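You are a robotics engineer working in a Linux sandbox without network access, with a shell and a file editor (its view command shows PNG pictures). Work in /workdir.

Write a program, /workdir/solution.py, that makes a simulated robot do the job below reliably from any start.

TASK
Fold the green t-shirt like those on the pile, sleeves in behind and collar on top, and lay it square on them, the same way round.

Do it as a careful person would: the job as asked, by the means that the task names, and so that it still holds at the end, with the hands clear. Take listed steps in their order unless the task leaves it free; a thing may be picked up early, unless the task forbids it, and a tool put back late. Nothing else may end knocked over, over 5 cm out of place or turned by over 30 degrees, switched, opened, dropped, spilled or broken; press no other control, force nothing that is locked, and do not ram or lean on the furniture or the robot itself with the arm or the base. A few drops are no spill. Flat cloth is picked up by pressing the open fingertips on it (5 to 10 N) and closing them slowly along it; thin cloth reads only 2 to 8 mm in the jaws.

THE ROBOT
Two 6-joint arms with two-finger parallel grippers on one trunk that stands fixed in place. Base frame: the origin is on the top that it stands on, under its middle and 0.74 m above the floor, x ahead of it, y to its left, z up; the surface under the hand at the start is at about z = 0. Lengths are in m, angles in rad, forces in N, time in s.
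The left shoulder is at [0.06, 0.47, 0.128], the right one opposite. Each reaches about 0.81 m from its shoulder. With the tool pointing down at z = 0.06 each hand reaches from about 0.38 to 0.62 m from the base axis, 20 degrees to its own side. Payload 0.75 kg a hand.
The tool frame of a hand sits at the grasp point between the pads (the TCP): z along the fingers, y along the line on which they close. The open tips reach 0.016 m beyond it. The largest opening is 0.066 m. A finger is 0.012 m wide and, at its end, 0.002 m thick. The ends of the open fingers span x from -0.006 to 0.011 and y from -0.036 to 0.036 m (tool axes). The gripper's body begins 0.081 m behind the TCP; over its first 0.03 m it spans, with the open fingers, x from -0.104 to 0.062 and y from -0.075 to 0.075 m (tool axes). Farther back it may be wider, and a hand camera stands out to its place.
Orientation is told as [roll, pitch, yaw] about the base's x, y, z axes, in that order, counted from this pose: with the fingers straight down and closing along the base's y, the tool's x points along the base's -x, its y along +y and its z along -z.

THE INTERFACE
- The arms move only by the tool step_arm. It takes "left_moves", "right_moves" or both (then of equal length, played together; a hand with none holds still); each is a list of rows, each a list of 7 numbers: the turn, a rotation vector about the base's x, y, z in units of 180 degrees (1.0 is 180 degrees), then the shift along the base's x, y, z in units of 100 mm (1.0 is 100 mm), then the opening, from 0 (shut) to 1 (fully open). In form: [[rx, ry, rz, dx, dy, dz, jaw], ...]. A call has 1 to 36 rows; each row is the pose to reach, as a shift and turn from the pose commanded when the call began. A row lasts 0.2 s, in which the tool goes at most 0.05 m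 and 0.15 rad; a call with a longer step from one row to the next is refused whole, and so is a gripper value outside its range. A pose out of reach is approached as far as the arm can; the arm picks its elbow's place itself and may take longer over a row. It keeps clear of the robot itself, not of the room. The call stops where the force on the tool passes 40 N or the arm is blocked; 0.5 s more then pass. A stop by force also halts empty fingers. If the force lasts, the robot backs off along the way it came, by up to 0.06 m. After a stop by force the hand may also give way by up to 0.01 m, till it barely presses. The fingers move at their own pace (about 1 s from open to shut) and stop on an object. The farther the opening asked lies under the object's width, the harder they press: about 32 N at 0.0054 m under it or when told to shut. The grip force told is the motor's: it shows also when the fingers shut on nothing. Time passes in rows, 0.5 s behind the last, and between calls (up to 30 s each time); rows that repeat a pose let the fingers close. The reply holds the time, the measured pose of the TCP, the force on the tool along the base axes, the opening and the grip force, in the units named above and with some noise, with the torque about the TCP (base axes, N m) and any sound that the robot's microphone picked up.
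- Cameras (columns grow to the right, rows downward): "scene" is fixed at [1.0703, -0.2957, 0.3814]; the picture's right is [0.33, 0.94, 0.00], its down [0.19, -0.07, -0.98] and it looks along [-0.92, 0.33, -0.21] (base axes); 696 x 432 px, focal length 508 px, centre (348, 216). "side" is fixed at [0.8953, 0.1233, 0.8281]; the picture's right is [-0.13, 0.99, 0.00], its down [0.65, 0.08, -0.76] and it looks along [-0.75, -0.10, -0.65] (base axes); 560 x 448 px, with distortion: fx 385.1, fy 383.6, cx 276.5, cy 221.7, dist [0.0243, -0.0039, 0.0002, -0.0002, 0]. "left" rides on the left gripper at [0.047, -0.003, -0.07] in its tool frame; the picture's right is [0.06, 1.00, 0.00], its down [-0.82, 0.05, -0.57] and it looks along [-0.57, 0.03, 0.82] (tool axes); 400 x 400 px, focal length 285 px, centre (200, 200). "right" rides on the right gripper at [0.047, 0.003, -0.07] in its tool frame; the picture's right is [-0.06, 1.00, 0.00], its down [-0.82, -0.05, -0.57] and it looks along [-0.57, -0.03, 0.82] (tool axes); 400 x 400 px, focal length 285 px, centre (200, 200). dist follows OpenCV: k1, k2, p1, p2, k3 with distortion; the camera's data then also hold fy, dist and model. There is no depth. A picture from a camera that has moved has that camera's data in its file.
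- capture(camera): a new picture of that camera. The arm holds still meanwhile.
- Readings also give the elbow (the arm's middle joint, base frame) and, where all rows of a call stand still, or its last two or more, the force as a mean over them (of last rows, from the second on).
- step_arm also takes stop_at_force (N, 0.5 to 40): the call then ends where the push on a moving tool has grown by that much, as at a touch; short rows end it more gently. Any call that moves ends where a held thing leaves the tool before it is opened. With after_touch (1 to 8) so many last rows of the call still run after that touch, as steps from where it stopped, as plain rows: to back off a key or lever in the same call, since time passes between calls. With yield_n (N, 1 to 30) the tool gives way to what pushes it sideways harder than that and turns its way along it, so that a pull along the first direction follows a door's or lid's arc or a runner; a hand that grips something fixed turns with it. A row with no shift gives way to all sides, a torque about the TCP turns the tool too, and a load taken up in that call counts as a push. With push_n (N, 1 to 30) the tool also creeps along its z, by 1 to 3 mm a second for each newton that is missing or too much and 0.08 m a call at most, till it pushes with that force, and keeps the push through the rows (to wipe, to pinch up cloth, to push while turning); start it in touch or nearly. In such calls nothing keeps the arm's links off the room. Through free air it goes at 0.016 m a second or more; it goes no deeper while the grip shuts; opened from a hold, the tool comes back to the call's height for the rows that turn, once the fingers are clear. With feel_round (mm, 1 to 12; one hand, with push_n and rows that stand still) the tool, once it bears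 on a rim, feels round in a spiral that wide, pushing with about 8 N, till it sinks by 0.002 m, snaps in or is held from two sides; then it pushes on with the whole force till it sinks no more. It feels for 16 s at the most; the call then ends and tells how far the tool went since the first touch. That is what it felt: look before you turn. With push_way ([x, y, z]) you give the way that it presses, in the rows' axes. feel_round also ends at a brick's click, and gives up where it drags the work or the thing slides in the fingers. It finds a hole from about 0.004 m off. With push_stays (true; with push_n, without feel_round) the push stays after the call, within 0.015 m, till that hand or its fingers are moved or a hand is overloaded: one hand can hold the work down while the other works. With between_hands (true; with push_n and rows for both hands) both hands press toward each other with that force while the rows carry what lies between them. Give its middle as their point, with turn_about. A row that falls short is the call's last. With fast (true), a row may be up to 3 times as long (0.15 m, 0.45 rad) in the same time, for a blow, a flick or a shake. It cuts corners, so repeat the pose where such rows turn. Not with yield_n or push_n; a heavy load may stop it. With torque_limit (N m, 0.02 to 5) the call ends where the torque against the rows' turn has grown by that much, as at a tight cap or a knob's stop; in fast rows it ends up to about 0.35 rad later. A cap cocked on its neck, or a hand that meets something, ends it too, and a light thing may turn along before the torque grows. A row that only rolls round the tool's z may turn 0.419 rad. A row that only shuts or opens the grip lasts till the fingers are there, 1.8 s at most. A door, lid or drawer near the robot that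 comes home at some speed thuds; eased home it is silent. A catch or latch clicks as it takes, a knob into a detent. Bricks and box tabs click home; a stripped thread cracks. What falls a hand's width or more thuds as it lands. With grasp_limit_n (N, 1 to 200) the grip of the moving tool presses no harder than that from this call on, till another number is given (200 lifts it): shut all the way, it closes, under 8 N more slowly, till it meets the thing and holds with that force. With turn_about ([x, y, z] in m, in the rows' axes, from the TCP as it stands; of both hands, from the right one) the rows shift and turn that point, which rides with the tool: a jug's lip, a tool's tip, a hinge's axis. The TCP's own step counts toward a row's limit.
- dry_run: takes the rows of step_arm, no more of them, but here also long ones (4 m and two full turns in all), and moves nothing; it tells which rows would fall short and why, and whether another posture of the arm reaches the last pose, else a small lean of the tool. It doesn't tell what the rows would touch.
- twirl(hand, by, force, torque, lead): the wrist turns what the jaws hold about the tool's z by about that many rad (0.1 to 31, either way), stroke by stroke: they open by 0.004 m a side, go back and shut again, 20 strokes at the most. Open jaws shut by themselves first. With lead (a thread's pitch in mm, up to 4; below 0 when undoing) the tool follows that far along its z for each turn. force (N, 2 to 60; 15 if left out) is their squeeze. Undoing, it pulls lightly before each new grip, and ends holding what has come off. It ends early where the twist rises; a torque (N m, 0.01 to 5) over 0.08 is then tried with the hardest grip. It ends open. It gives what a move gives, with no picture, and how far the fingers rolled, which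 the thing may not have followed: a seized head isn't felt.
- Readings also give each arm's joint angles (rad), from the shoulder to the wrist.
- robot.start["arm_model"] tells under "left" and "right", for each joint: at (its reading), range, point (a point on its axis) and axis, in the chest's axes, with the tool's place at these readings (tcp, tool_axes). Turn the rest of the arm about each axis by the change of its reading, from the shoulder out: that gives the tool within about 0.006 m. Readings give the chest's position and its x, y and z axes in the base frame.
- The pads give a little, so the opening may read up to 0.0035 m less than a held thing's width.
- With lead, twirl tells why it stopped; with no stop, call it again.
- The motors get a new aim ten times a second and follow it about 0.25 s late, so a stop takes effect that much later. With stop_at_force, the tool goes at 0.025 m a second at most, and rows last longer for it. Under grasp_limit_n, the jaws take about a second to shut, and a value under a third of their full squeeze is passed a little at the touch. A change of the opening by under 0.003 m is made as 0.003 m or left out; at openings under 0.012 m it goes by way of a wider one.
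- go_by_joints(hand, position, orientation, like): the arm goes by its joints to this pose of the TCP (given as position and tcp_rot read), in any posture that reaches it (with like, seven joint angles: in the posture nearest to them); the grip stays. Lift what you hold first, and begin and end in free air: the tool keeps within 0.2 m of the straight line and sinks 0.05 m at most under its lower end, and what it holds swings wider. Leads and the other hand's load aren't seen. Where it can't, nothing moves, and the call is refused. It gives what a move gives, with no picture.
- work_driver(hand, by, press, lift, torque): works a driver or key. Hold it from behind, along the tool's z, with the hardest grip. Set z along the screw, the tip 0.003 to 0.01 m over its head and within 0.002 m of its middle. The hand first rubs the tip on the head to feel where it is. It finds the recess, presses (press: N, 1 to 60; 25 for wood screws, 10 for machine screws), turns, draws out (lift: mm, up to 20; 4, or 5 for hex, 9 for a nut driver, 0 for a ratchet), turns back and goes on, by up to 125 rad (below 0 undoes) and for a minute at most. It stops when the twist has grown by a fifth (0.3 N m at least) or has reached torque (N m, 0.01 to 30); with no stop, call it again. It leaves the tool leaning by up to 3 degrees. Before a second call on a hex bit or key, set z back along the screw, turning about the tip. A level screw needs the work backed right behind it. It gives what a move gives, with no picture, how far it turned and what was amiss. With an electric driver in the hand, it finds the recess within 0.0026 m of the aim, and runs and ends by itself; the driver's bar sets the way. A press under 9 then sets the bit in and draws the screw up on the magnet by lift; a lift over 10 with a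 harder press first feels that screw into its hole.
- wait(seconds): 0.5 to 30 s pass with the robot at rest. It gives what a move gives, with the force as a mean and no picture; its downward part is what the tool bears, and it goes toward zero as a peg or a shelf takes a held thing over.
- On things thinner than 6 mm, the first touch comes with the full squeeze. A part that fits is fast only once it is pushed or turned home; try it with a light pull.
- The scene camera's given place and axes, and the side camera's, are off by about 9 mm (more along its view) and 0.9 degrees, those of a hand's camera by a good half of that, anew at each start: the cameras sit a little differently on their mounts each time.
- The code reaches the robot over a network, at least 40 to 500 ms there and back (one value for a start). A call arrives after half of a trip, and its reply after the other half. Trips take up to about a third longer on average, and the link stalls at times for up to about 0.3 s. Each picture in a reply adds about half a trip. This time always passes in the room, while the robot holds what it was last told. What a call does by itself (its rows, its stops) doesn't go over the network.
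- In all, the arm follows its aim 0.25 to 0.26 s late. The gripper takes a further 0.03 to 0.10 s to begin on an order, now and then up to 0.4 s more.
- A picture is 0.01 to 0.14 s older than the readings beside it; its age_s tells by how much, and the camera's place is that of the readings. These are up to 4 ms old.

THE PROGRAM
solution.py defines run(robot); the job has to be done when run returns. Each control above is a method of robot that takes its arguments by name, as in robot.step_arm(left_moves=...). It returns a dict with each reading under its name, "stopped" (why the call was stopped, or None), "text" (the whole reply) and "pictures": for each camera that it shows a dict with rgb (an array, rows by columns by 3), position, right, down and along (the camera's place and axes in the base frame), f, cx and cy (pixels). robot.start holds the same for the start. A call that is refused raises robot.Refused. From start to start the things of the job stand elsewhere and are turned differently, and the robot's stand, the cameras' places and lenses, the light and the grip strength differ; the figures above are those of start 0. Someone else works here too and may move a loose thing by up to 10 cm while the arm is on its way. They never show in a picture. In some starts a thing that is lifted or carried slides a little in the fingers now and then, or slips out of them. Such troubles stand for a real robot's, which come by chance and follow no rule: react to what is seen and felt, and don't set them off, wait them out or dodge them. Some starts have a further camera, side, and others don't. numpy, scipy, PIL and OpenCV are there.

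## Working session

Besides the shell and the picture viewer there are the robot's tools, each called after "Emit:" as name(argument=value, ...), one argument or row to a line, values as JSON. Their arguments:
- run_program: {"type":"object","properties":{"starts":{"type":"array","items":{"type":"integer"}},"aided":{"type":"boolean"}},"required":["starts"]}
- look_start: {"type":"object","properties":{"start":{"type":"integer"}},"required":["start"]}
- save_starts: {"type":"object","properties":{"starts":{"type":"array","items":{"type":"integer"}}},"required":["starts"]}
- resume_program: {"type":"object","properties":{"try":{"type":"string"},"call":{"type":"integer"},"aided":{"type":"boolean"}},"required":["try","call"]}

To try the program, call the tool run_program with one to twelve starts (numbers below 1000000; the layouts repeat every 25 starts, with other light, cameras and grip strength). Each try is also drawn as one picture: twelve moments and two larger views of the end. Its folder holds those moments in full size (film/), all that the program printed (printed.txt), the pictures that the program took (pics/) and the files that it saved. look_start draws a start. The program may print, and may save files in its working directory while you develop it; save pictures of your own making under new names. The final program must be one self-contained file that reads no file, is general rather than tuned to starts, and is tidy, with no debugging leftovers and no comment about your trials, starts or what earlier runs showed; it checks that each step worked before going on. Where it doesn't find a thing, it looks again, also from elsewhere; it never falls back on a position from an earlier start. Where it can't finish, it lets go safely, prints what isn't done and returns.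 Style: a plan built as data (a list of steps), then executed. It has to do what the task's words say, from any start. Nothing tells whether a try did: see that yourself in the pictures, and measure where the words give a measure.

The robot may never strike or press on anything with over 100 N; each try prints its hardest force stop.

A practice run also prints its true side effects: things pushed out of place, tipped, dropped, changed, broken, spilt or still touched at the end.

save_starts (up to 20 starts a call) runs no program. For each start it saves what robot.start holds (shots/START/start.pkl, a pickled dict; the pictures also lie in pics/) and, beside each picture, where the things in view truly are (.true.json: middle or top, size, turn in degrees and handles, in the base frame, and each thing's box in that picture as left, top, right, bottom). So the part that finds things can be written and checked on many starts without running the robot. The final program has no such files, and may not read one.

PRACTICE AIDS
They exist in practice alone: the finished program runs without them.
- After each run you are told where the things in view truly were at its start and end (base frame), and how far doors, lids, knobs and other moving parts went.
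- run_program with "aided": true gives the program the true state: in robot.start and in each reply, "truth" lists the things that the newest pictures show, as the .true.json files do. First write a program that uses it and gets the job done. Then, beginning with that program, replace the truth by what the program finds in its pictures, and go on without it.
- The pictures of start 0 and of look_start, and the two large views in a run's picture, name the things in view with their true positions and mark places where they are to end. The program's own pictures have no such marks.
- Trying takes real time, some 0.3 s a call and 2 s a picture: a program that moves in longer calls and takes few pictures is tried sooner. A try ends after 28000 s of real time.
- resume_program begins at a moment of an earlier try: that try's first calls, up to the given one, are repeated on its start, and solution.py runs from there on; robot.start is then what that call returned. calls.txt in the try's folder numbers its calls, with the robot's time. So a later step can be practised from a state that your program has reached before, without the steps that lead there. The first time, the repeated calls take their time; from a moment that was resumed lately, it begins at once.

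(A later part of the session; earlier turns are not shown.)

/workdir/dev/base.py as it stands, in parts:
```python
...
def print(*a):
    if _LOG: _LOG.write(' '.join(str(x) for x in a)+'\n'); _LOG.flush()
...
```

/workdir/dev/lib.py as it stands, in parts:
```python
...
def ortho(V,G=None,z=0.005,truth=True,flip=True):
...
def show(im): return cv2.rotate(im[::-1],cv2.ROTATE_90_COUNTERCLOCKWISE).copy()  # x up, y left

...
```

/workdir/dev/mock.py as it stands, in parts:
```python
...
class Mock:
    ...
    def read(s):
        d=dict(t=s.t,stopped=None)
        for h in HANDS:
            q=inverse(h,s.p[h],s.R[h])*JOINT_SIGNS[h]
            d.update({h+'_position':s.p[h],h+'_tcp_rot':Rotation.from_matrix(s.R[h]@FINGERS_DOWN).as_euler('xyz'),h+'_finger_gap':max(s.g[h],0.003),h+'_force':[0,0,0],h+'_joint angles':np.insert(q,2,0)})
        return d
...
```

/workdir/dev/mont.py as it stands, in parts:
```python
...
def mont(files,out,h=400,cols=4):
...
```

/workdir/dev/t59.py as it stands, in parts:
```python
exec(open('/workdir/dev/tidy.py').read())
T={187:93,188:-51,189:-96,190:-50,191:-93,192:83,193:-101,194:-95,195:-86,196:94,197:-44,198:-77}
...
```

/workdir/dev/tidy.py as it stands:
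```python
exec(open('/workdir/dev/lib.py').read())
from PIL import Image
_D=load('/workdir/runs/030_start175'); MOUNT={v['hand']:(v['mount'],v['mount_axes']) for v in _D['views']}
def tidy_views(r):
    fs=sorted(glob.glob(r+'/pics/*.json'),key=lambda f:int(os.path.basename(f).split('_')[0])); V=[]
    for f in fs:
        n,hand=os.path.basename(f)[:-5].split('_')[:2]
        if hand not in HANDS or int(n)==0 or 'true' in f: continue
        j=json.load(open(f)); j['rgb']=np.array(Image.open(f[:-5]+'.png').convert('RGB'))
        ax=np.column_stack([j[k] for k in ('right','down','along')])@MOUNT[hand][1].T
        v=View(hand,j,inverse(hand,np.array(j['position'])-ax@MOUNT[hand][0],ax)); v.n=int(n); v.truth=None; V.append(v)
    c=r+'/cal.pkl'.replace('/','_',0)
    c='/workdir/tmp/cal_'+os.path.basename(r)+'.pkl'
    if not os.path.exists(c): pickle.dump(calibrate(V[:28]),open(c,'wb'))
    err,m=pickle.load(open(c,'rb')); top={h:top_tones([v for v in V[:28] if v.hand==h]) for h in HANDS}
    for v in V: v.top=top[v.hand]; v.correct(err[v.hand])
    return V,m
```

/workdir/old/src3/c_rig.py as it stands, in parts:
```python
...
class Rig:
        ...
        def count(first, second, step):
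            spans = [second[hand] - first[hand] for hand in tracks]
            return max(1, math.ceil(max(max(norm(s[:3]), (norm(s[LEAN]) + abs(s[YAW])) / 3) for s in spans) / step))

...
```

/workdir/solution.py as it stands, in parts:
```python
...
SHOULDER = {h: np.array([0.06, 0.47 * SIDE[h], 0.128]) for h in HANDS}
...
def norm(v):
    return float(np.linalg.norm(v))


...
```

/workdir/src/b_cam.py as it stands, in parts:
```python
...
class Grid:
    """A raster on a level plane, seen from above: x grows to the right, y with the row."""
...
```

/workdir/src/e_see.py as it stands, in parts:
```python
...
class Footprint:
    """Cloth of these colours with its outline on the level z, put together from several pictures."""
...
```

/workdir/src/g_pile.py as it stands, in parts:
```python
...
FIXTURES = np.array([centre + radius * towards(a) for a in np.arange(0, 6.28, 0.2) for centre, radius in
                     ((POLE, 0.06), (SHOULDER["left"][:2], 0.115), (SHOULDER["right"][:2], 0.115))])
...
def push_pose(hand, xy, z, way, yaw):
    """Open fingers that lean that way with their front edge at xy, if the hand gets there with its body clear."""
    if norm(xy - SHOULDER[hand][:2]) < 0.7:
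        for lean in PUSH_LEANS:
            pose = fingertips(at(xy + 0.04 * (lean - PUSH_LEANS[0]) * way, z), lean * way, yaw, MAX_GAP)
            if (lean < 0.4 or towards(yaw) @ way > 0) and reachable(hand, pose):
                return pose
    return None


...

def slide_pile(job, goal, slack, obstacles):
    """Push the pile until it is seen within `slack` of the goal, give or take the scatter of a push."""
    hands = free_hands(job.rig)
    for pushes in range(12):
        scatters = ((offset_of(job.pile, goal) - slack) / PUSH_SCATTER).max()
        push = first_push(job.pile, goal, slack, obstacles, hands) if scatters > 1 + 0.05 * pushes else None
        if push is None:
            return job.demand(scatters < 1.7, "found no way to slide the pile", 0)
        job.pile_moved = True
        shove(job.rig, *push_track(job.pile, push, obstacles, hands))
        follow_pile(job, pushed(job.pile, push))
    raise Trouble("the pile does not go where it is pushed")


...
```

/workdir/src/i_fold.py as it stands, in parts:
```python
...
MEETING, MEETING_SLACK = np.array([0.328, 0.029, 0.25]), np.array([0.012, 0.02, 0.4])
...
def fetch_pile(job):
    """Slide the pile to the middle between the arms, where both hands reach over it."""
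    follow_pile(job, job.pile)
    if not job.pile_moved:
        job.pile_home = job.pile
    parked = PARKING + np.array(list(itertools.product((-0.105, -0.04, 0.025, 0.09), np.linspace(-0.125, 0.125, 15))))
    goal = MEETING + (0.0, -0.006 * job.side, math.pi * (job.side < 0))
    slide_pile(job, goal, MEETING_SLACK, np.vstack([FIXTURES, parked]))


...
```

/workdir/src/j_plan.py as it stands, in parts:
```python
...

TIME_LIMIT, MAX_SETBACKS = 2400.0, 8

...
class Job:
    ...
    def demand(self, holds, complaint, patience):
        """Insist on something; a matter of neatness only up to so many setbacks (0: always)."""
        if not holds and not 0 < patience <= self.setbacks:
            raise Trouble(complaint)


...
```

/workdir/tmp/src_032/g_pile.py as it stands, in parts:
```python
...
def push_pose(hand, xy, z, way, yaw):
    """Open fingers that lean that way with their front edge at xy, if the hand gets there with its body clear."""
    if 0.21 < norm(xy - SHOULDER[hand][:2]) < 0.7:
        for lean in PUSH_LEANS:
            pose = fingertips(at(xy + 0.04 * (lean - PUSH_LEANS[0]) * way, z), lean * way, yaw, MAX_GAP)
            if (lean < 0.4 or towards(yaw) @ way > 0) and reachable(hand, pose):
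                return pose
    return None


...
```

```bash
cd /workdir && python - <<'E'
import re
def sub(f,a,b):
    s=open(f).read(); assert s.count(a)==1,(f,a,s.count(a)); open(f,'w').write(s.replace(a,b))
sub('src/g_pile.py',"    if norm(xy - SHOULDER[hand][:2]) < 0.7:","    if 0.21 < norm(xy - SHOULDER[hand][:2]) < 0.7:")
sub('src/g_pile.py',"def slide_pile(job, goal, slack, obstacles):","def slide_pile(job, goal, slack, obstacles, lenience=0.0):")
sub('src/g_pile.py',"job.demand(scatters < 1.7, ","job.demand(scatters < 1.7 + lenience, ")
sub('src/i_fold.py',"slide_pile(job, goal, MEETING_SLACK, np.vstack([FIXTURES, parked]))","slide_pile(job, goal, MEETING_SLACK, np.vstack([FIXTURES, parked]), 0.08 * job.setbacks)")
sub('src/j_plan.py',"TIME_LIMIT, MAX_SETBACKS = 2400.0, 8","TIME_LIMIT, MAX_SETBACKS = 2000.0, 8")
E
sed -n 57p dev/mock.py; sed -i '57s/0\.224/0.214/' dev/mock.py; sed -n 57p dev/mock.py
dev/mk.sh dev/e8.py dev/c1.py; for k in 1 2; do OMP_NUM_THREADS=1 timeout 270 python dev/mockrun.py $k 2>&1 | tail -4; grep -c PUSH tmp/log.txt; grep -i "setback\|not done" tmp/log.txt | head -5; done
cat src/[a-y]_*.py > solution.py; python -m pyflakes solution.py; awk 'length>120' solution.py | wc -l; diff tmp/solution_031.py solution.py
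```

```text
HALFF=sym([(-0.01,0.02),(0,0.047),(-0.035,0.15),(-0.1,0.22),(-0.175,0.2),(-0.16,0.152),(-0.224,0.152)])
HALFF=sym([(-0.01,0.02),(0,0.047),(-0.035,0.15),(-0.1,0.22),(-0.175,0.2),(-0.16,0.152),(-0.214,0.152)])
3
3
0
926c926
<     if norm(xy - SHOULDER[hand][:2]) < 0.7:
---
>     if 0.21 < norm(xy - SHOULDER[hand][:2]) < 0.7:
1001c1001
< def slide_pile(job, goal, slack, obstacles):
---
> def slide_pile(job, goal, slack, obstacles, lenience=0.0):
1008c1008
<             return job.demand(scatters < 1.7, "found no way to slide the pile", 0)
---
>             return job.demand(scatters < 1.7 + lenience, "found no way to slide the pile", 0)
1330c1330
<     slide_pile(job, goal, MEETING_SLACK, np.vstack([FIXTURES, parked]))
---
>     slide_pile(job, goal, MEETING_SLACK, np.vstack([FIXTURES, parked]), 0.08 * job.setbacks)
1406c1406
< TIME_LIMIT, MAX_SETBACKS = 2400.0, 8
---
> TIME_LIMIT, MAX_SETBACKS = 2000.0, 8
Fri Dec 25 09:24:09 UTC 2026
python3.13: No module named pyflakes
```

```bash
cd /workdir && cp solution.py tmp/solution_033.py && rm -rf tmp/src_033 && cp -r src tmp/src_033 && tail -3 tmp/log.txt | cut -c1-200 && python -c "
import importlib.util as u
s=u.spec_from_file_location('s','solution.py'); m=u.module_from_spec(s); s.loader.exec_module(m); print([x.task for x in m.PLAN])" && grep -n "truth\|open(\|pickle\|harness" solution.py
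```

```text
       off(mm) l [0. 0. 0.] aim [0.33  0.44  0.28  0.    0.    0.    0.066]
END 326.3 2.473240613937378
   SLABS []
['calibrate the arms', 'find the pile', 'clear the space between the arms', 'lay the shirt flat, face up', 'fold its lower half behind', 'fold its sides and sleeves behind', 'slide the pile between the arms', 'lay the shirt on the pile', 'slide the pile back to its place', 'see the shirt lie square on the pile in its place', 'take the hands clear']
656:    def is_open(self):
1152:        face_up = face_of(layout) == FRONT and layout.is_open() and abs(layout.up[0]) > 0.95
1251:    job.demand(layout.is_open() and face_of(layout) == FRONT, "the shirt no longer lies flat", 0)
```

Emit:
run_program(
  starts=[224,225,226,227,228,229,230,231,232,233,234,235],
  aided=false,
)

```text
start 224: the program ran to its end; ended at 630 s after 257 calls; force stops 0; side effects: none; picture: runs/033_start224/film.png
truly, at the start (base frame, m): green t-shirt middle [0.145, -0.052, 0.029], its own corners (two of the hem, then the upper outer ends) [[0.173, -0.093, 0.001], [0.157, -0.048, 0.001], [0.198, 0.026, 0.002], [0.058, -0.108, 0.005]], the middle of its top edge [0.105, -0.013, 0.002], 22% lying open; folded t-shirt middle [0.559, 0.407, 0.031], turned 46.0 degrees; folded t-shirt middle [0.557, 0.404, 0.01], turned 44.0 degrees
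truly, at the end (base frame, m): green t-shirt middle [0.578, 0.384, 0.053], its own corners (two of the hem, then the upper outer ends) [[0.535, 0.43, 0.043], [0.535, 0.469, 0.044], [0.524, 0.358, 0.052], [0.586, 0.397, 0.042]], the middle of its top edge [0.493, 0.475, 0.043], 29% lying open; folded t-shirt middle [0.57, 0.401, 0.031], turned 48.0 degrees; folded t-shirt middle [0.565, 0.397, 0.01], turned 47.0 degrees
setback in 'slide the pile between the arms': found no way to slide the pile

start 225: the program ran to its end; ended at 437 s after 187 calls; force stops 0; side effects: none; picture: runs/033_start225/film.png
truly, at the start (base frame, m): green t-shirt middle [0.274, -0.116, 0.029], its own corners (two of the hem, then the upper outer ends) [[0.322, -0.105, 0.001], [0.274, -0.103, 0.001], [0.22, -0.038, 0.002], [0.294, -0.217, 0.005]], the middle of its top edge [0.223, -0.139, 0.002], 22% lying open; folded t-shirt middle [0.307, 0.483, 0.031], turned 91.0 degrees; folded t-shirt middle [0.309, 0.48, 0.01], turned 89.0 degrees
truly, at the end (base frame, m): green t-shirt middle [0.331, 0.483, 0.054], its own corners (two of the hem, then the upper outer ends) [[0.255, 0.488, 0.046], [0.225, 0.499, 0.043], [0.312, 0.434, 0.053], [0.346, 0.491, 0.043]], the middle of its top edge [0.212, 0.469, 0.051], 28% lying open; folded t-shirt middle [0.307, 0.489, 0.031], turned 98.0 degrees; folded t-shirt middle [0.305, 0.482, 0.01], turned 95.0 degrees

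start 226: the program ran to its end; ended at 477 s after 223 calls; force stops 0; side effects: none; picture: runs/033_start226/film.png
truly, at the start (base frame, m): green t-shirt middle [0.286, -0.086, 0.029], its own corners (two of the hem, then the upper outer ends) [[0.332, -0.066, 0.001], [0.284, -0.074, 0.001], [0.219, -0.019, 0.002], [0.325, -0.181, 0.005]], the middle of its top edge [0.24, -0.118, 0.002], 22% lying open
truly, at the end (base frame, m): green t-shirt middle [0.326, 0.484, 0.052], its own corners (two of the hem, then the upper outer ends) [[0.262, 0.448, 0.047], [0.276, 0.498, 0.056], [0.302, 0.487, 0.055], [0.331, 0.526, 0.043]], the middle of its top edge [0.192, 0.473, 0.043], 31% lying open; folded t-shirt middle [0.3, 0.484, 0.031], turned 90.0 degrees; folded t-shirt middle [0.301, 0.484, 0.01], turned 89.0 degrees

start 227: the program ran to its end; ended at 340 s after 179 calls; force stops 0; side effects: none; picture: runs/033_start227/film.png
truly, at the start (base frame, m): green t-shirt middle [0.357, 0.249, 0.029], its own corners (two of the hem, then the upper outer ends) [[0.307, 0.249, 0.001], [0.354, 0.237, 0.001], [0.391, 0.161, 0.002], [0.36, 0.352, 0.005]], the middle of its top edge [0.412, 0.26, 0.002], 21% lying open; folded t-shirt middle [0.293, -0.383, 0.031], turned -89.0 degrees; folded t-shirt middle [0.291, -0.38, 0.01], turned -91.0 degrees
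truly, at the end (base frame, m): green t-shirt middle [0.299, -0.386, 0.054], its own corners (two of the hem, then the upper outer ends) [[0.393, -0.351, 0.043], [0.381, -0.397, 0.043], [0.339, -0.359, 0.047], [0.323, -0.419, 0.06]], the middle of its top edge [0.411, -0.38, 0.044], 29% lying open; folded t-shirt middle [0.308, -0.384, 0.031], turned -91.0 degrees; folded t-shirt middle [0.309, -0.384, 0.01], turned -91.0 degrees

start 228: the program ran to its end; ended at 465 s after 204 calls; force stops 0; side effects: none; picture: runs/033_start228/film.png
truly, at the start (base frame, m): green t-shirt middle [0.324, -0.153, 0.029], its own corners (two of the hem, then the upper outer ends) [[0.372, -0.141, 0.001], [0.324, -0.14, 0.001], [0.27, -0.075, 0.002], [0.345, -0.254, 0.005]], the middle of its top edge [0.273, -0.176, 0.002], 21% lying open
truly, at the end (base frame, m): green t-shirt middle [0.335, 0.461, 0.052], its own corners (two of the hem, then the upper outer ends) [[0.247, 0.428, 0.043], [0.233, 0.481, 0.048], [0.311, 0.434, 0.054], [0.354, 0.469, 0.043]], the middle of its top edge [0.229, 0.429, 0.048], 29% lying open; folded t-shirt middle [0.312, 0.465, 0.031], turned 107.0 degrees

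start 229: the program ran to its end; ended at 557 s after 244 calls; force stops 0; side effects: none; picture: runs/033_start229/film.png
truly, at the start (base frame, m): green t-shirt middle [0.434, -0.159, 0.029], its own corners (two of the hem, then the upper outer ends) [[0.481, -0.144, 0.001], [0.433, -0.147, 0.001], [0.374, -0.087, 0.002], [0.464, -0.258, 0.005]], the middle of its top edge [0.385, -0.187, 0.002], 22% lying open
truly, at the end (base frame, m): green t-shirt middle [0.424, 0.487, 0.052], its own corners (two of the hem, then the upper outer ends) [[0.344, 0.486, 0.043], [0.339, 0.513, 0.043], [0.394, 0.462, 0.057], [0.418, 0.519, 0.043]], the middle of its top edge [0.309, 0.504, 0.043], 29% lying open; folded t-shirt middle [0.417, 0.488, 0.031], turned 86.0 degrees; folded t-shirt middle [0.418, 0.491, 0.01], turned 84.0 degrees

start 230: the program ran to its end; ended at 1016 s after 500 calls; force stops 0; side effects: none; picture: runs/033_start230/film.png
truly, at the start (base frame, m): green t-shirt middle [0.42, -0.117, 0.029], its own corners (two of the hem, then the upper outer ends) [[0.47, -0.114, 0.001], [0.423, -0.104, 0.001], [0.381, -0.03, 0.002], [0.423, -0.22, 0.005]], the middle of its top edge [0.366, -0.13, 0.002], 22% lying open
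truly, at the end (base frame, m): green t-shirt middle [0.428, 0.479, 0.054], its own corners (two of the hem, then the upper outer ends) [[0.344, 0.477, 0.043], [0.386, 0.504, 0.052], [0.389, 0.437, 0.059], [0.416, 0.482, 0.042]], the middle of its top edge [0.306, 0.489, 0.043], 30% lying open; folded t-shirt middle [0.418, 0.494, 0.031], turned 83.0 degrees; folded t-shirt middle [0.415, 0.49, 0.01], turned 84.0 degrees
setback in 'lay the shirt flat, face up': could not get the shirt to lie flat

start 231: the program ran to its end; ended at 1024 s after 409 calls; force stops 1, the hardest at 40 N; side effects: none; picture: runs/033_start231/film.png
truly, at the start (base frame, m): green t-shirt middle [0.179, -0.01, 0.029], its own corners (two of the hem, then the upper outer ends) [[0.219, -0.04, 0.001], [0.188, -0.002, 0.001], [0.202, 0.081, 0.002], [0.116, -0.092, 0.005]], the middle of its top edge [0.127, 0.013, 0.002], 22% lying open; folded t-shirt middle [0.559, 0.407, 0.031], turned 46.0 degrees; folded t-shirt middle [0.558, 0.404, 0.01], turned 44.0 degrees
truly, at the end (base frame, m): green t-shirt middle [0.576, 0.382, 0.053], its own corners (two of the hem, then the upper outer ends) [[0.533, 0.415, 0.043], [0.562, 0.445, 0.049], [0.511, 0.398, 0.053], [0.597, 0.377, 0.042]], the middle of its top edge [0.478, 0.471, 0.03], 30% lying open; folded t-shirt middle [0.566, 0.382, 0.031], turned 44.0 degrees; folded t-shirt middle [0.566, 0.381, 0.01], turned 45.0 degrees
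setback in 'lay the shirt on the pile': the lower half has slipped out

start 232: the program ran to its end; ended at 757 s after 327 calls; force stops 0; side effects: none; picture: runs/033_start232/film.png
truly, at the start (base frame, m): green t-shirt middle [0.401, 0.183, 0.029], its own corners (two of the hem, then the upper outer ends) [[0.352, 0.193, 0.001], [0.395, 0.171, 0.001], [0.416, 0.089, 0.002], [0.426, 0.283, 0.005]], the middle of its top edge [0.457, 0.182, 0.002], 22% lying open; folded t-shirt middle [0.343, -0.433, 0.031], turned -89.0 degrees; folded t-shirt middle [0.341, -0.43, 0.01], turned -91.0 degrees
truly, at the end (base frame, m): green t-shirt middle [0.331, -0.441, 0.053], its own corners (two of the hem, then the upper outer ends) [[0.439, -0.4, 0.046], [0.385, -0.459, 0.043], [0.366, -0.454, 0.042], [0.37, -0.473, 0.061]], the middle of its top edge [0.445, -0.441, 0.044], 30% lying open; folded t-shirt middle [0.341, -0.436, 0.031], turned -95.0 degrees; folded t-shirt middle [0.343, -0.441, 0.01], turned -93.0 degrees

start 233: the program ran to its end; ended at 356 s after 176 calls; force stops 0; side effects: none; picture: runs/033_start233/film.png
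truly, at the start (base frame, m): green t-shirt middle [0.418, -0.06, 0.029], its own corners (two of the hem, then the upper outer ends) [[0.466, -0.071, 0.001], [0.424, -0.048, 0.001], [0.404, 0.034, 0.002], [0.393, -0.16, 0.005]], the middle of its top edge [0.362, -0.058, 0.002], 22% lying open
truly, at the end (base frame, m): green t-shirt middle [0.422, 0.477, 0.054], its own corners (two of the hem, then the upper outer ends) [[0.347, 0.496, 0.043], [0.334, 0.51, 0.043], [0.396, 0.446, 0.057], [0.438, 0.465, 0.043]], the middle of its top edge [0.306, 0.484, 0.044], 27% lying open; folded t-shirt middle [0.414, 0.489, 0.031], turned 84.0 degrees; folded t-shirt middle [0.415, 0.493, 0.01], turned 82.0 degrees

start 234: the program ran to its end; ended at 364 s after 178 calls; force stops 0; side effects: none; picture: runs/033_start234/film.png
truly, at the start (base frame, m): green t-shirt middle [0.13, -0.055, 0.029], its own corners (two of the hem, then the upper outer ends) [[0.179, -0.063, 0.001], [0.135, -0.043, 0.001], [0.111, 0.038, 0.002], [0.11, -0.156, 0.005]], the middle of its top edge [0.074, -0.056, 0.002], 21% lying open; folded t-shirt middle [0.559, 0.407, 0.031], turned 46.0 degrees
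truly, at the end (base frame, m): green t-shirt middle [0.555, 0.398, 0.055], its own corners (two of the hem, then the upper outer ends) [[0.5, 0.474, 0.043], [0.516, 0.478, 0.056], [0.525, 0.388, 0.06], [0.555, 0.395, 0.043]], the middle of its top edge [0.48, 0.477, 0.056], 26% lying open

start 235: the program ran to its end; ended at 534 s after 243 calls; force stops 0; side effects: none; picture: runs/033_start235/film.png
truly, at the start (base frame, m): green t-shirt middle [0.345, -0.145, 0.029], its own corners (two of the hem, then the upper outer ends) [[0.395, -0.145, 0.001], [0.348, -0.133, 0.001], [0.31, -0.057, 0.002], [0.343, -0.248, 0.005]], the middle of its top edge [0.29, -0.156, 0.002], 22% lying open; folded t-shirt middle [0.307, 0.483, 0.031], turned 91.0 degrees; folded t-shirt middle [0.309, 0.48, 0.01], turned 89.0 degrees
truly, at the end (base frame, m): green t-shirt middle [0.317, 0.483, 0.053], its own corners (two of the hem, then the upper outer ends) [[0.246, 0.47, 0.043], [0.229, 0.514, 0.043], [0.291, 0.441, 0.051], [0.304, 0.506, 0.047]], the middle of its top edge [0.199, 0.492, 0.043], 29% lying open; folded t-shirt middle [0.298, 0.488, 0.031], turned 97.0 degrees; folded t-shirt middle [0.295, 0.482, 0.01], turned 93.0 degrees
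```

```bash
cd /workdir/tmp && timeout 570 python ../dev/t55.py 33 224:0.57:0.401:48 225:0.307:0.489:98 226:0.3:0.484:90 227:0.308:-0.384:-91 228:0.312:0.465:107 229:0.417:0.488:86 230:0.418:0.494:83 231:0.566:0.382:44 232:0.341:-0.436:-95 233:0.414:0.489:84 234:0.559:0.407:46 235:0.298:0.488:97 2>&1 | tail -14
```

```text
224 pics 65 m 728 size [-5. -8.] edges [-15.  10.  -2.  -6.] turn -2 stick 10 beyond pile 13 collar v -9 bee [-32.  -8.] fill 0.99
225 pics 53 m 498 size [-12.  -7.] edges [-15.   3.   1.  -8.] turn 2 stick 7 beyond pile 12 collar v -9 bee [-44.  -6.] fill 0.99
226 pics 58 m 729 size [-2.  5.] edges [-4.  2.  2.  3.] turn 4 stick 11 beyond pile 16 collar v 1 bee [-26.  11.] fill 0.97
227 pics 51 m 585 size [-17.   1.] edges [-15.  -1.  -2.   2.] turn 1 stick 13 beyond pile 5 collar v 4 bee [-30.  -1.] fill 1.00
228 pics 53 m 521 size [-20.   2.] edges [-27.   7.   5.  -3.] turn -3 stick 6 beyond pile 11 collar v 14 bee [-37.  -4.] fill 0.99
229 pics 59 m 576 size [-13.  -1.] edges [-12.  -1.   0.  -1.] turn -4 stick 9 beyond pile 7 collar v 1 bee [-34.  -1.] fill 1.00
230 pics 90 m 578 size [-6. -3.] edges [ -9.   3.  11. -14.] turn 2 stick 9 beyond pile 14 collar v 2 bee [-30.  -6.] fill 0.99
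231 pics 88 m 373 size [-0. -5.] edges [ 15. -15. -11.   6.] turn 1 stick 11 beyond pile 24 collar v 8 bee [-22.  -7.] fill 0.98
232 pics 73 m 530 size [-12.   4.] edges [-16.   4.  -7.  11.] turn 2 stick 11 beyond pile 19 collar v 7 bee [-36.  15.] fill 0.99
233 pics 50 m 536 size [-13. -12.] edges [ -8.  -4.   2. -14.] turn -1 stick 9 beyond pile 7 collar v 7 bee [-33.  -7.] fill 0.99
234 pics 51 m 449 size [-20. -13.] edges [ -0. -20.  -4.  -9.] turn -2 stick 8 beyond pile 10 collar v 3 bee [-42.   3.] fill 1.00
235 pics 59 m 477 size [-8.  3.] edges [-15.   7.   2.   1.] turn -7 stick 11 beyond pile 12 collar v -1 bee [-38.  -9.] fill 1.00
```

View /workdir/tmp/a.jpg

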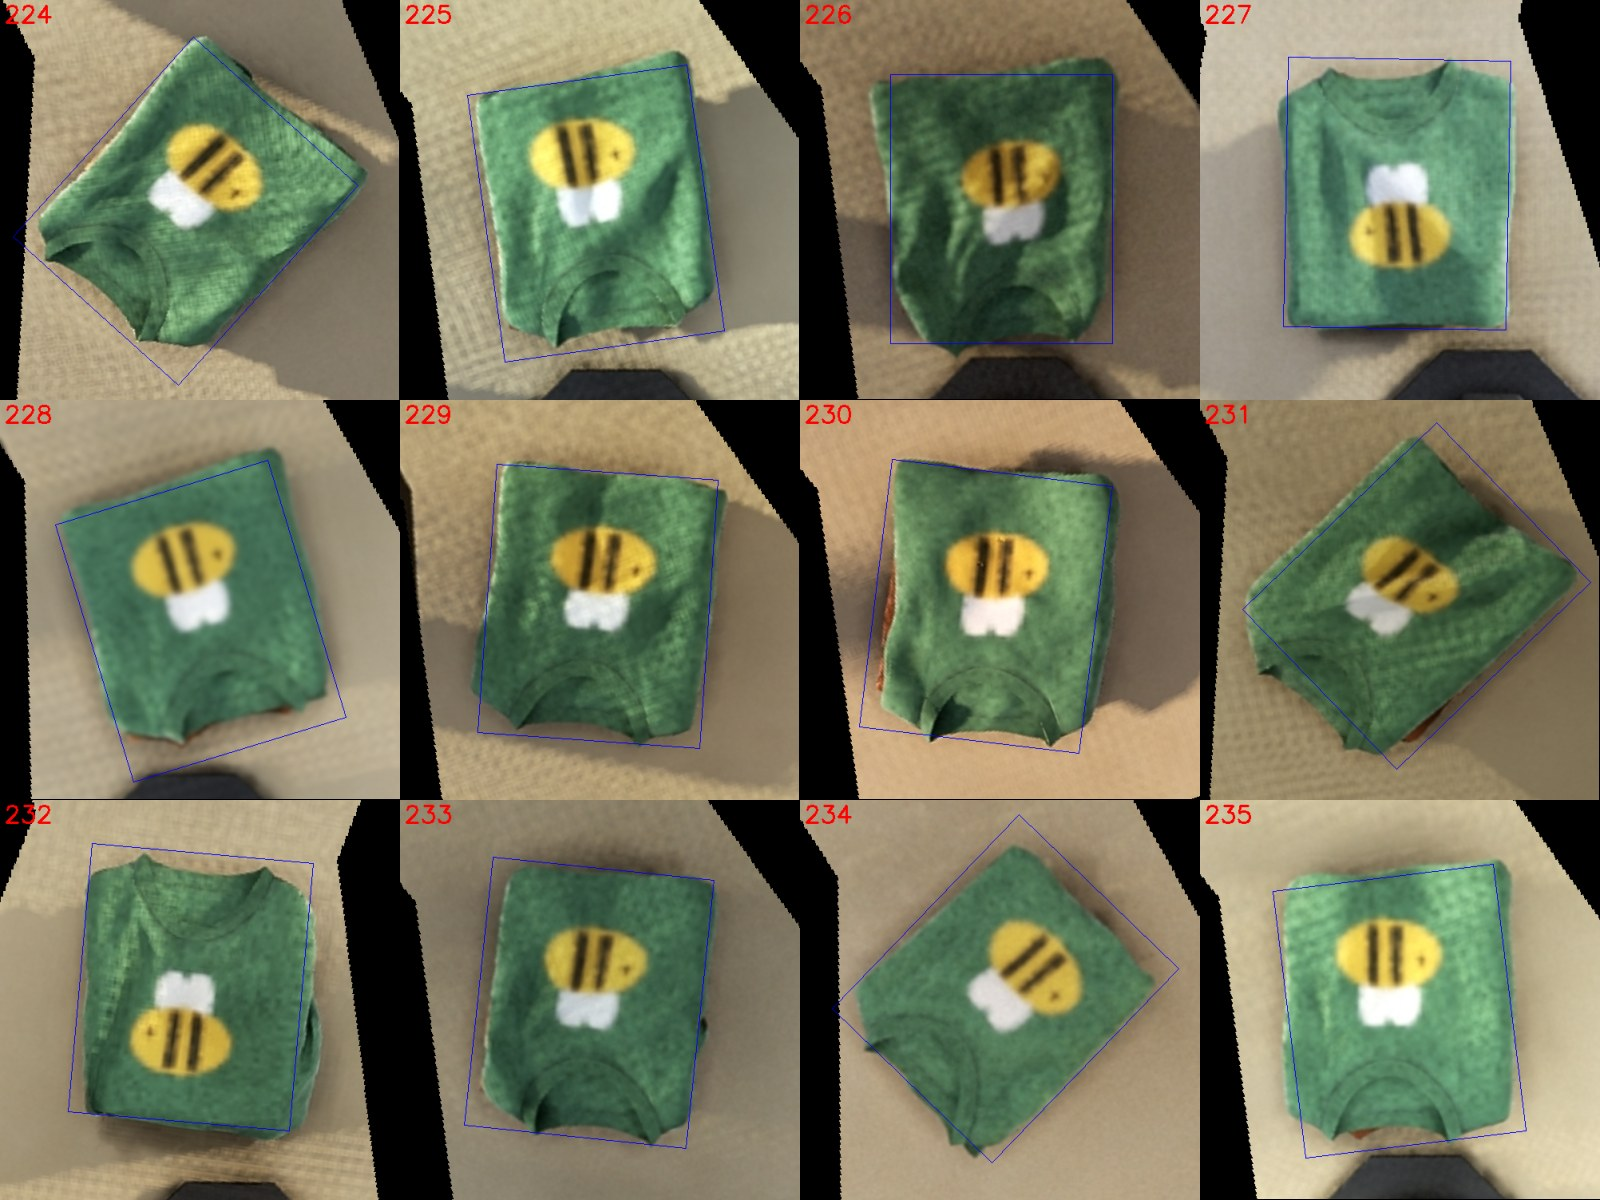

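View /workdir/runs/033_start231/film.png

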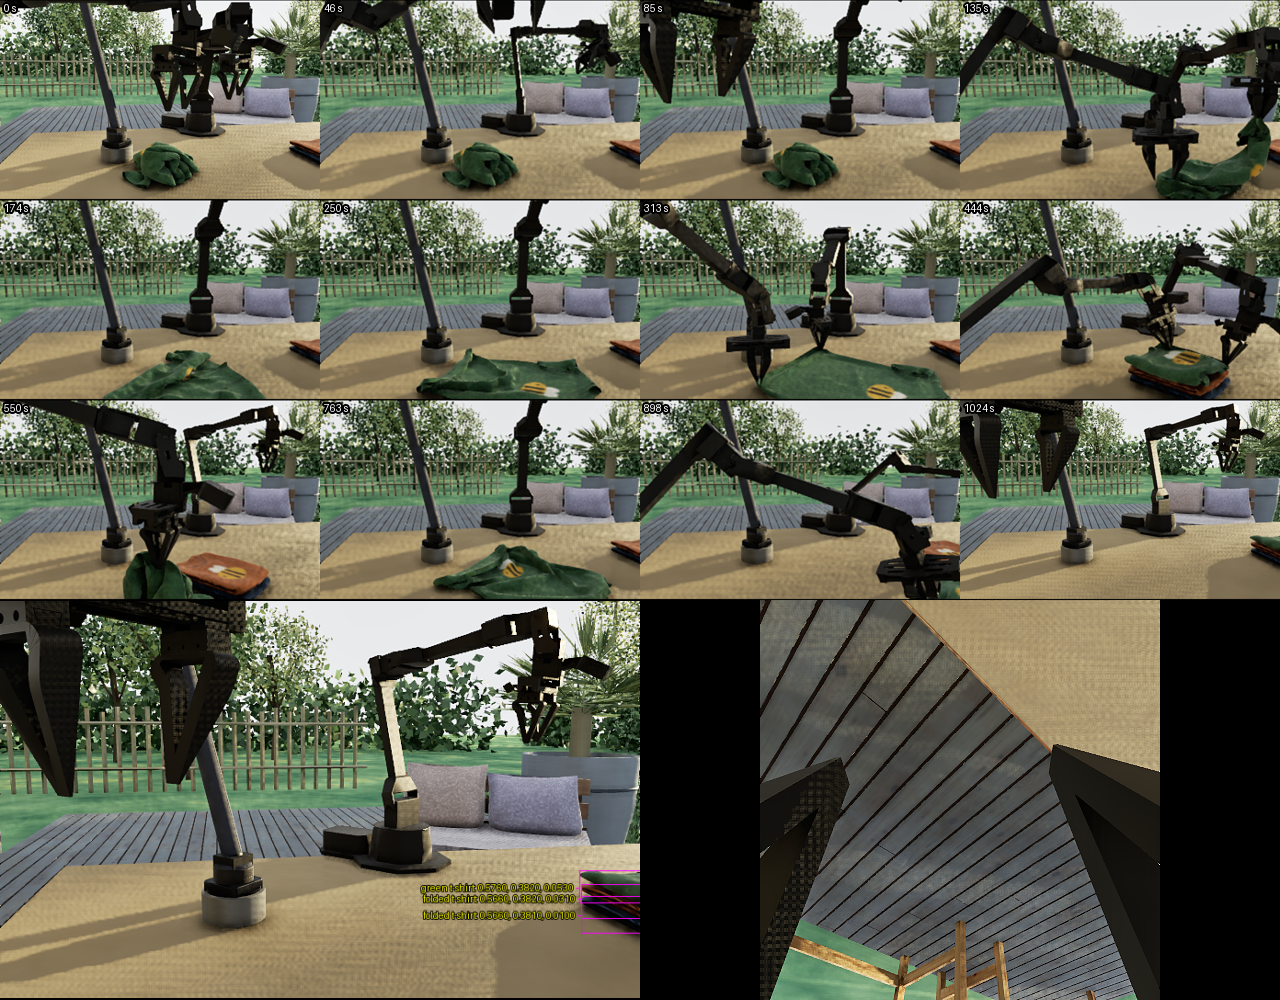

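```bash
cd /workdir/tmp && python - <<'E'
import numpy as np
T={224:((0.57,0.401,48),(0.493,0.475),(0.559,0.407,46)),225:((0.307,0.489,98),(0.212,0.469),(0.307,0.483,91)),226:((0.3,0.484,90),(0.192,0.473),None),227:((0.308,-0.384,-91),(0.411,-0.38),(0.293,-0.383,-89)),228:((0.312,0.465,107),(0.229,0.429),None),229:((0.417,0.488,86),(0.309,0.504),None),230:((0.418,0.494,83),(0.306,0.489),None),231:((0.566,0.382,44),(0.478,0.471),(0.559,0.407,46)),232:((0.341,-0.436,-95),(0.445,-0.441),(0.343,-0.433,-89)),233:((0.414,0.489,84),(0.306,0.484),None),234:((0.559,0.407,46),(0.48,0.477),None),235:((0.298,0.488,97),(0.199,0.492),(0.307,0.483,91))}
for s,((x,y,a),n,h) in T.items():
    up=np.array([np.cos(np.radians(a+90)),np.sin(np.radians(a+90))]); d=np.array(n)-(x,y)
    print(s,'neck beyond the pile edge %+.0f mm'%((d@up-0.1145)*1000),'off the middle %+.0f mm'%((d@[-up[1],up[0]])*1000), '' if h is None else 'pile moved %.0f mm, %d deg'%(1000*np.hypot(x-h[0],y-h[1]),a-h[2]))
E
grep -n -i "stop\|force" ../runs/033_start231/calls.txt | cut -c1-260 | head; head -5 ../runs/033_start231/calls.txt | cut -c1-200
cat > /workdir/dev/t60.py <<'E'
exec(open('/workdir/dev/tidy.py').read())
ims=[]
for s in (231,232,226,228):
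    r=f'/workdir/runs/033_start{s}'
    V,m=tidy_views(r)
    k=max(k for k in range(29,len(V)) if V[k].n-V[k-1].n==1 and V[k].hand=='right' and V[k-1].hand=='left')
    for v in (V[k-1],V[k],V[-1]):
        g=Footprint([v],0.058); G=Grid(g.centre-0.17,g.centre+0.17,0.17/250); im,_=ortho([v],G,0.058,truth=False)
        im=show(im); cv2.putText(im,f'{s} n{v.n}',(5,28),0,1.0,(0,0,255),2); ims.append(im)
mont(ims,'/workdir/tmp/b.jpg',400,3)
E
timeout 400 python ../dev/t60.py
```

```text
224 neck beyond the pile edge -8 mm off the middle -3 mm pile moved 13 mm, 2 deg
225 neck beyond the pile edge -18 mm off the middle +7 mm pile moved 6 mm, 7 deg
226 neck beyond the pile edge -7 mm off the middle +11 mm 
227 neck beyond the pile edge -12 mm off the middle +6 mm pile moved 15 mm, -2 deg
228 neck beyond the pile edge -25 mm off the middle +10 mm 
229 neck beyond the pile edge -6 mm off the middle -8 mm 
230 neck beyond the pile edge -4 mm off the middle +19 mm 
231 neck beyond the pile edge +11 mm off the middle +1 mm pile moved 26 mm, -2 deg
232 neck beyond the pile edge -10 mm off the middle +4 mm pile moved 4 mm, -6 deg
233 neck beyond the pile edge -8 mm off the middle +16 mm 
234 neck beyond the pile edge -9 mm off the middle +5 mm 
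235 neck beyond the pile edge -17 mm off the middle -16 mm pile moved 10 mm, 6 deg
1 1.8 s step_arm
2 6.1 s step_arm
3 6.5 s capture
4 7.1 s capture
5 9.8 s step_arm
```

View /workdir/tmp/b.jpg

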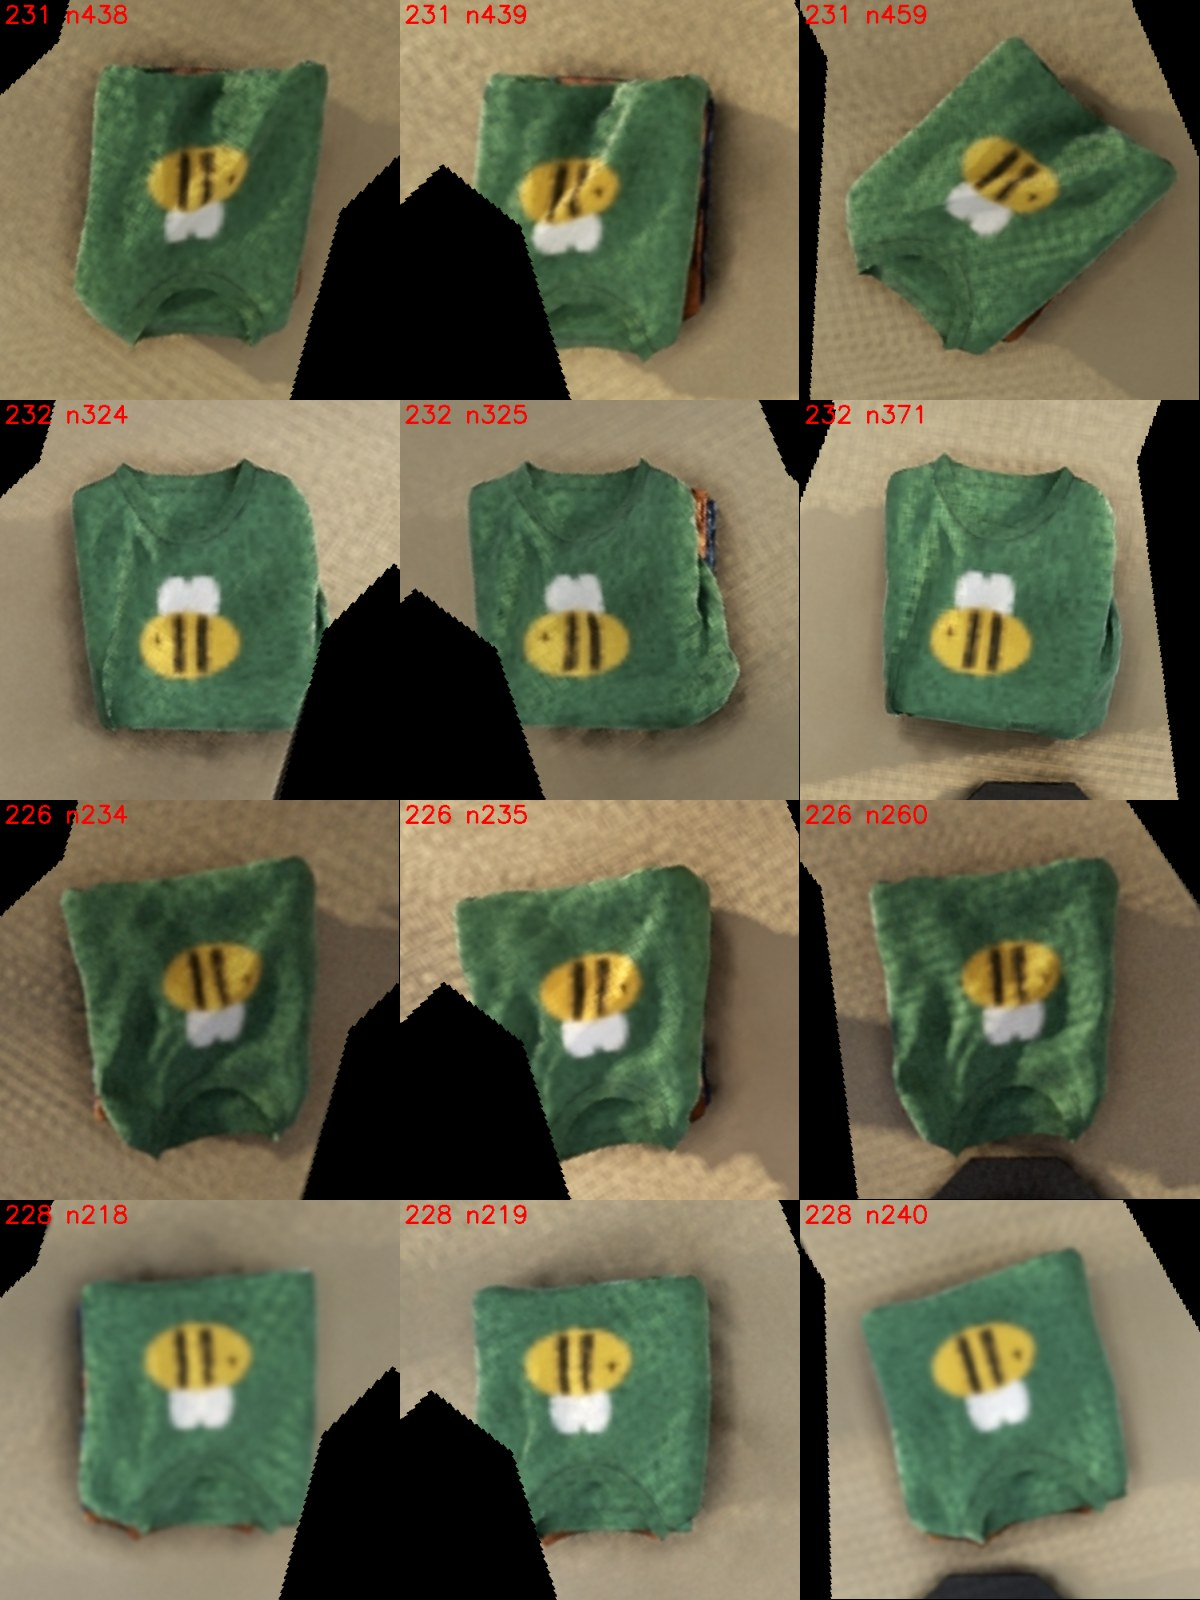

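```bash
cd /workdir && cmp solution.py runs/033_start231/solution.py && echo "solution.py is the file that ran"; awk '{print $4,$5,$6,$7,$8,$9}' runs/033_start231/calls.txt | sort | uniq -c; ls runs/033_start231 runs/033_start231/film; cat runs/033_start2*/printed.txt
```

```text
solution.py is the file that ran
     88 capture     
    321 step_arm     
runs/033_start231:
calls.txt
film
film.png
pics
printed.txt
solution.py

runs/033_start231/film:
00_0s.png
01_46s.png
02_85s.png
03_135s.png
04_174s.png
05_250s.png
06_313s.png
07_444s.png
08_550s.png
09_763s.png
10_898s.png
11_1024s.png
setback in 'slide the pile between the arms': found no way to slide the pile
setback in 'lay the shirt flat, face up': could not get the shirt to lie flat
setback in 'lay the shirt on the pile': the lower half has slipped out
```

```bash
cd /workdir && cmp solution.py tmp/solution_033.py && python -m py_compile solution.py && echo ok && grep -n "^import\|^from\|print(" solution.py
```

```text
ok
9:import heapq
10:import itertools
11:import math
12:import re
13:from collections import namedtuple
15:import cv2
16:import numpy as np
17:from scipy import ndimage
18:from scipy.interpolate import interp1d
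19:from scipy.optimize import least_squares
20:from scipy.spatial.transform import Rotation
680:    def through_print(up):
687:    slope = through_print(towards(place[2])).lower_edge()[0]
688:    return through_print(towards(place[2] - np.clip(slope / 2, -0.1, 0.1)))
748:    cloth = Footprint(views, z, colours)
753:        cloth = Footprint(cloth.views + [overlook(rig, spot)], z, colours)
1071:        trail = Footprint([rig.look(free)])
1484:    shirt = Footprint(both.views, PILE_HEIGHT + FOLDED_RIM)
1534:        print(f"setback in '{step.task}': {trouble}")
1550:            print("not done:", step.task)
```

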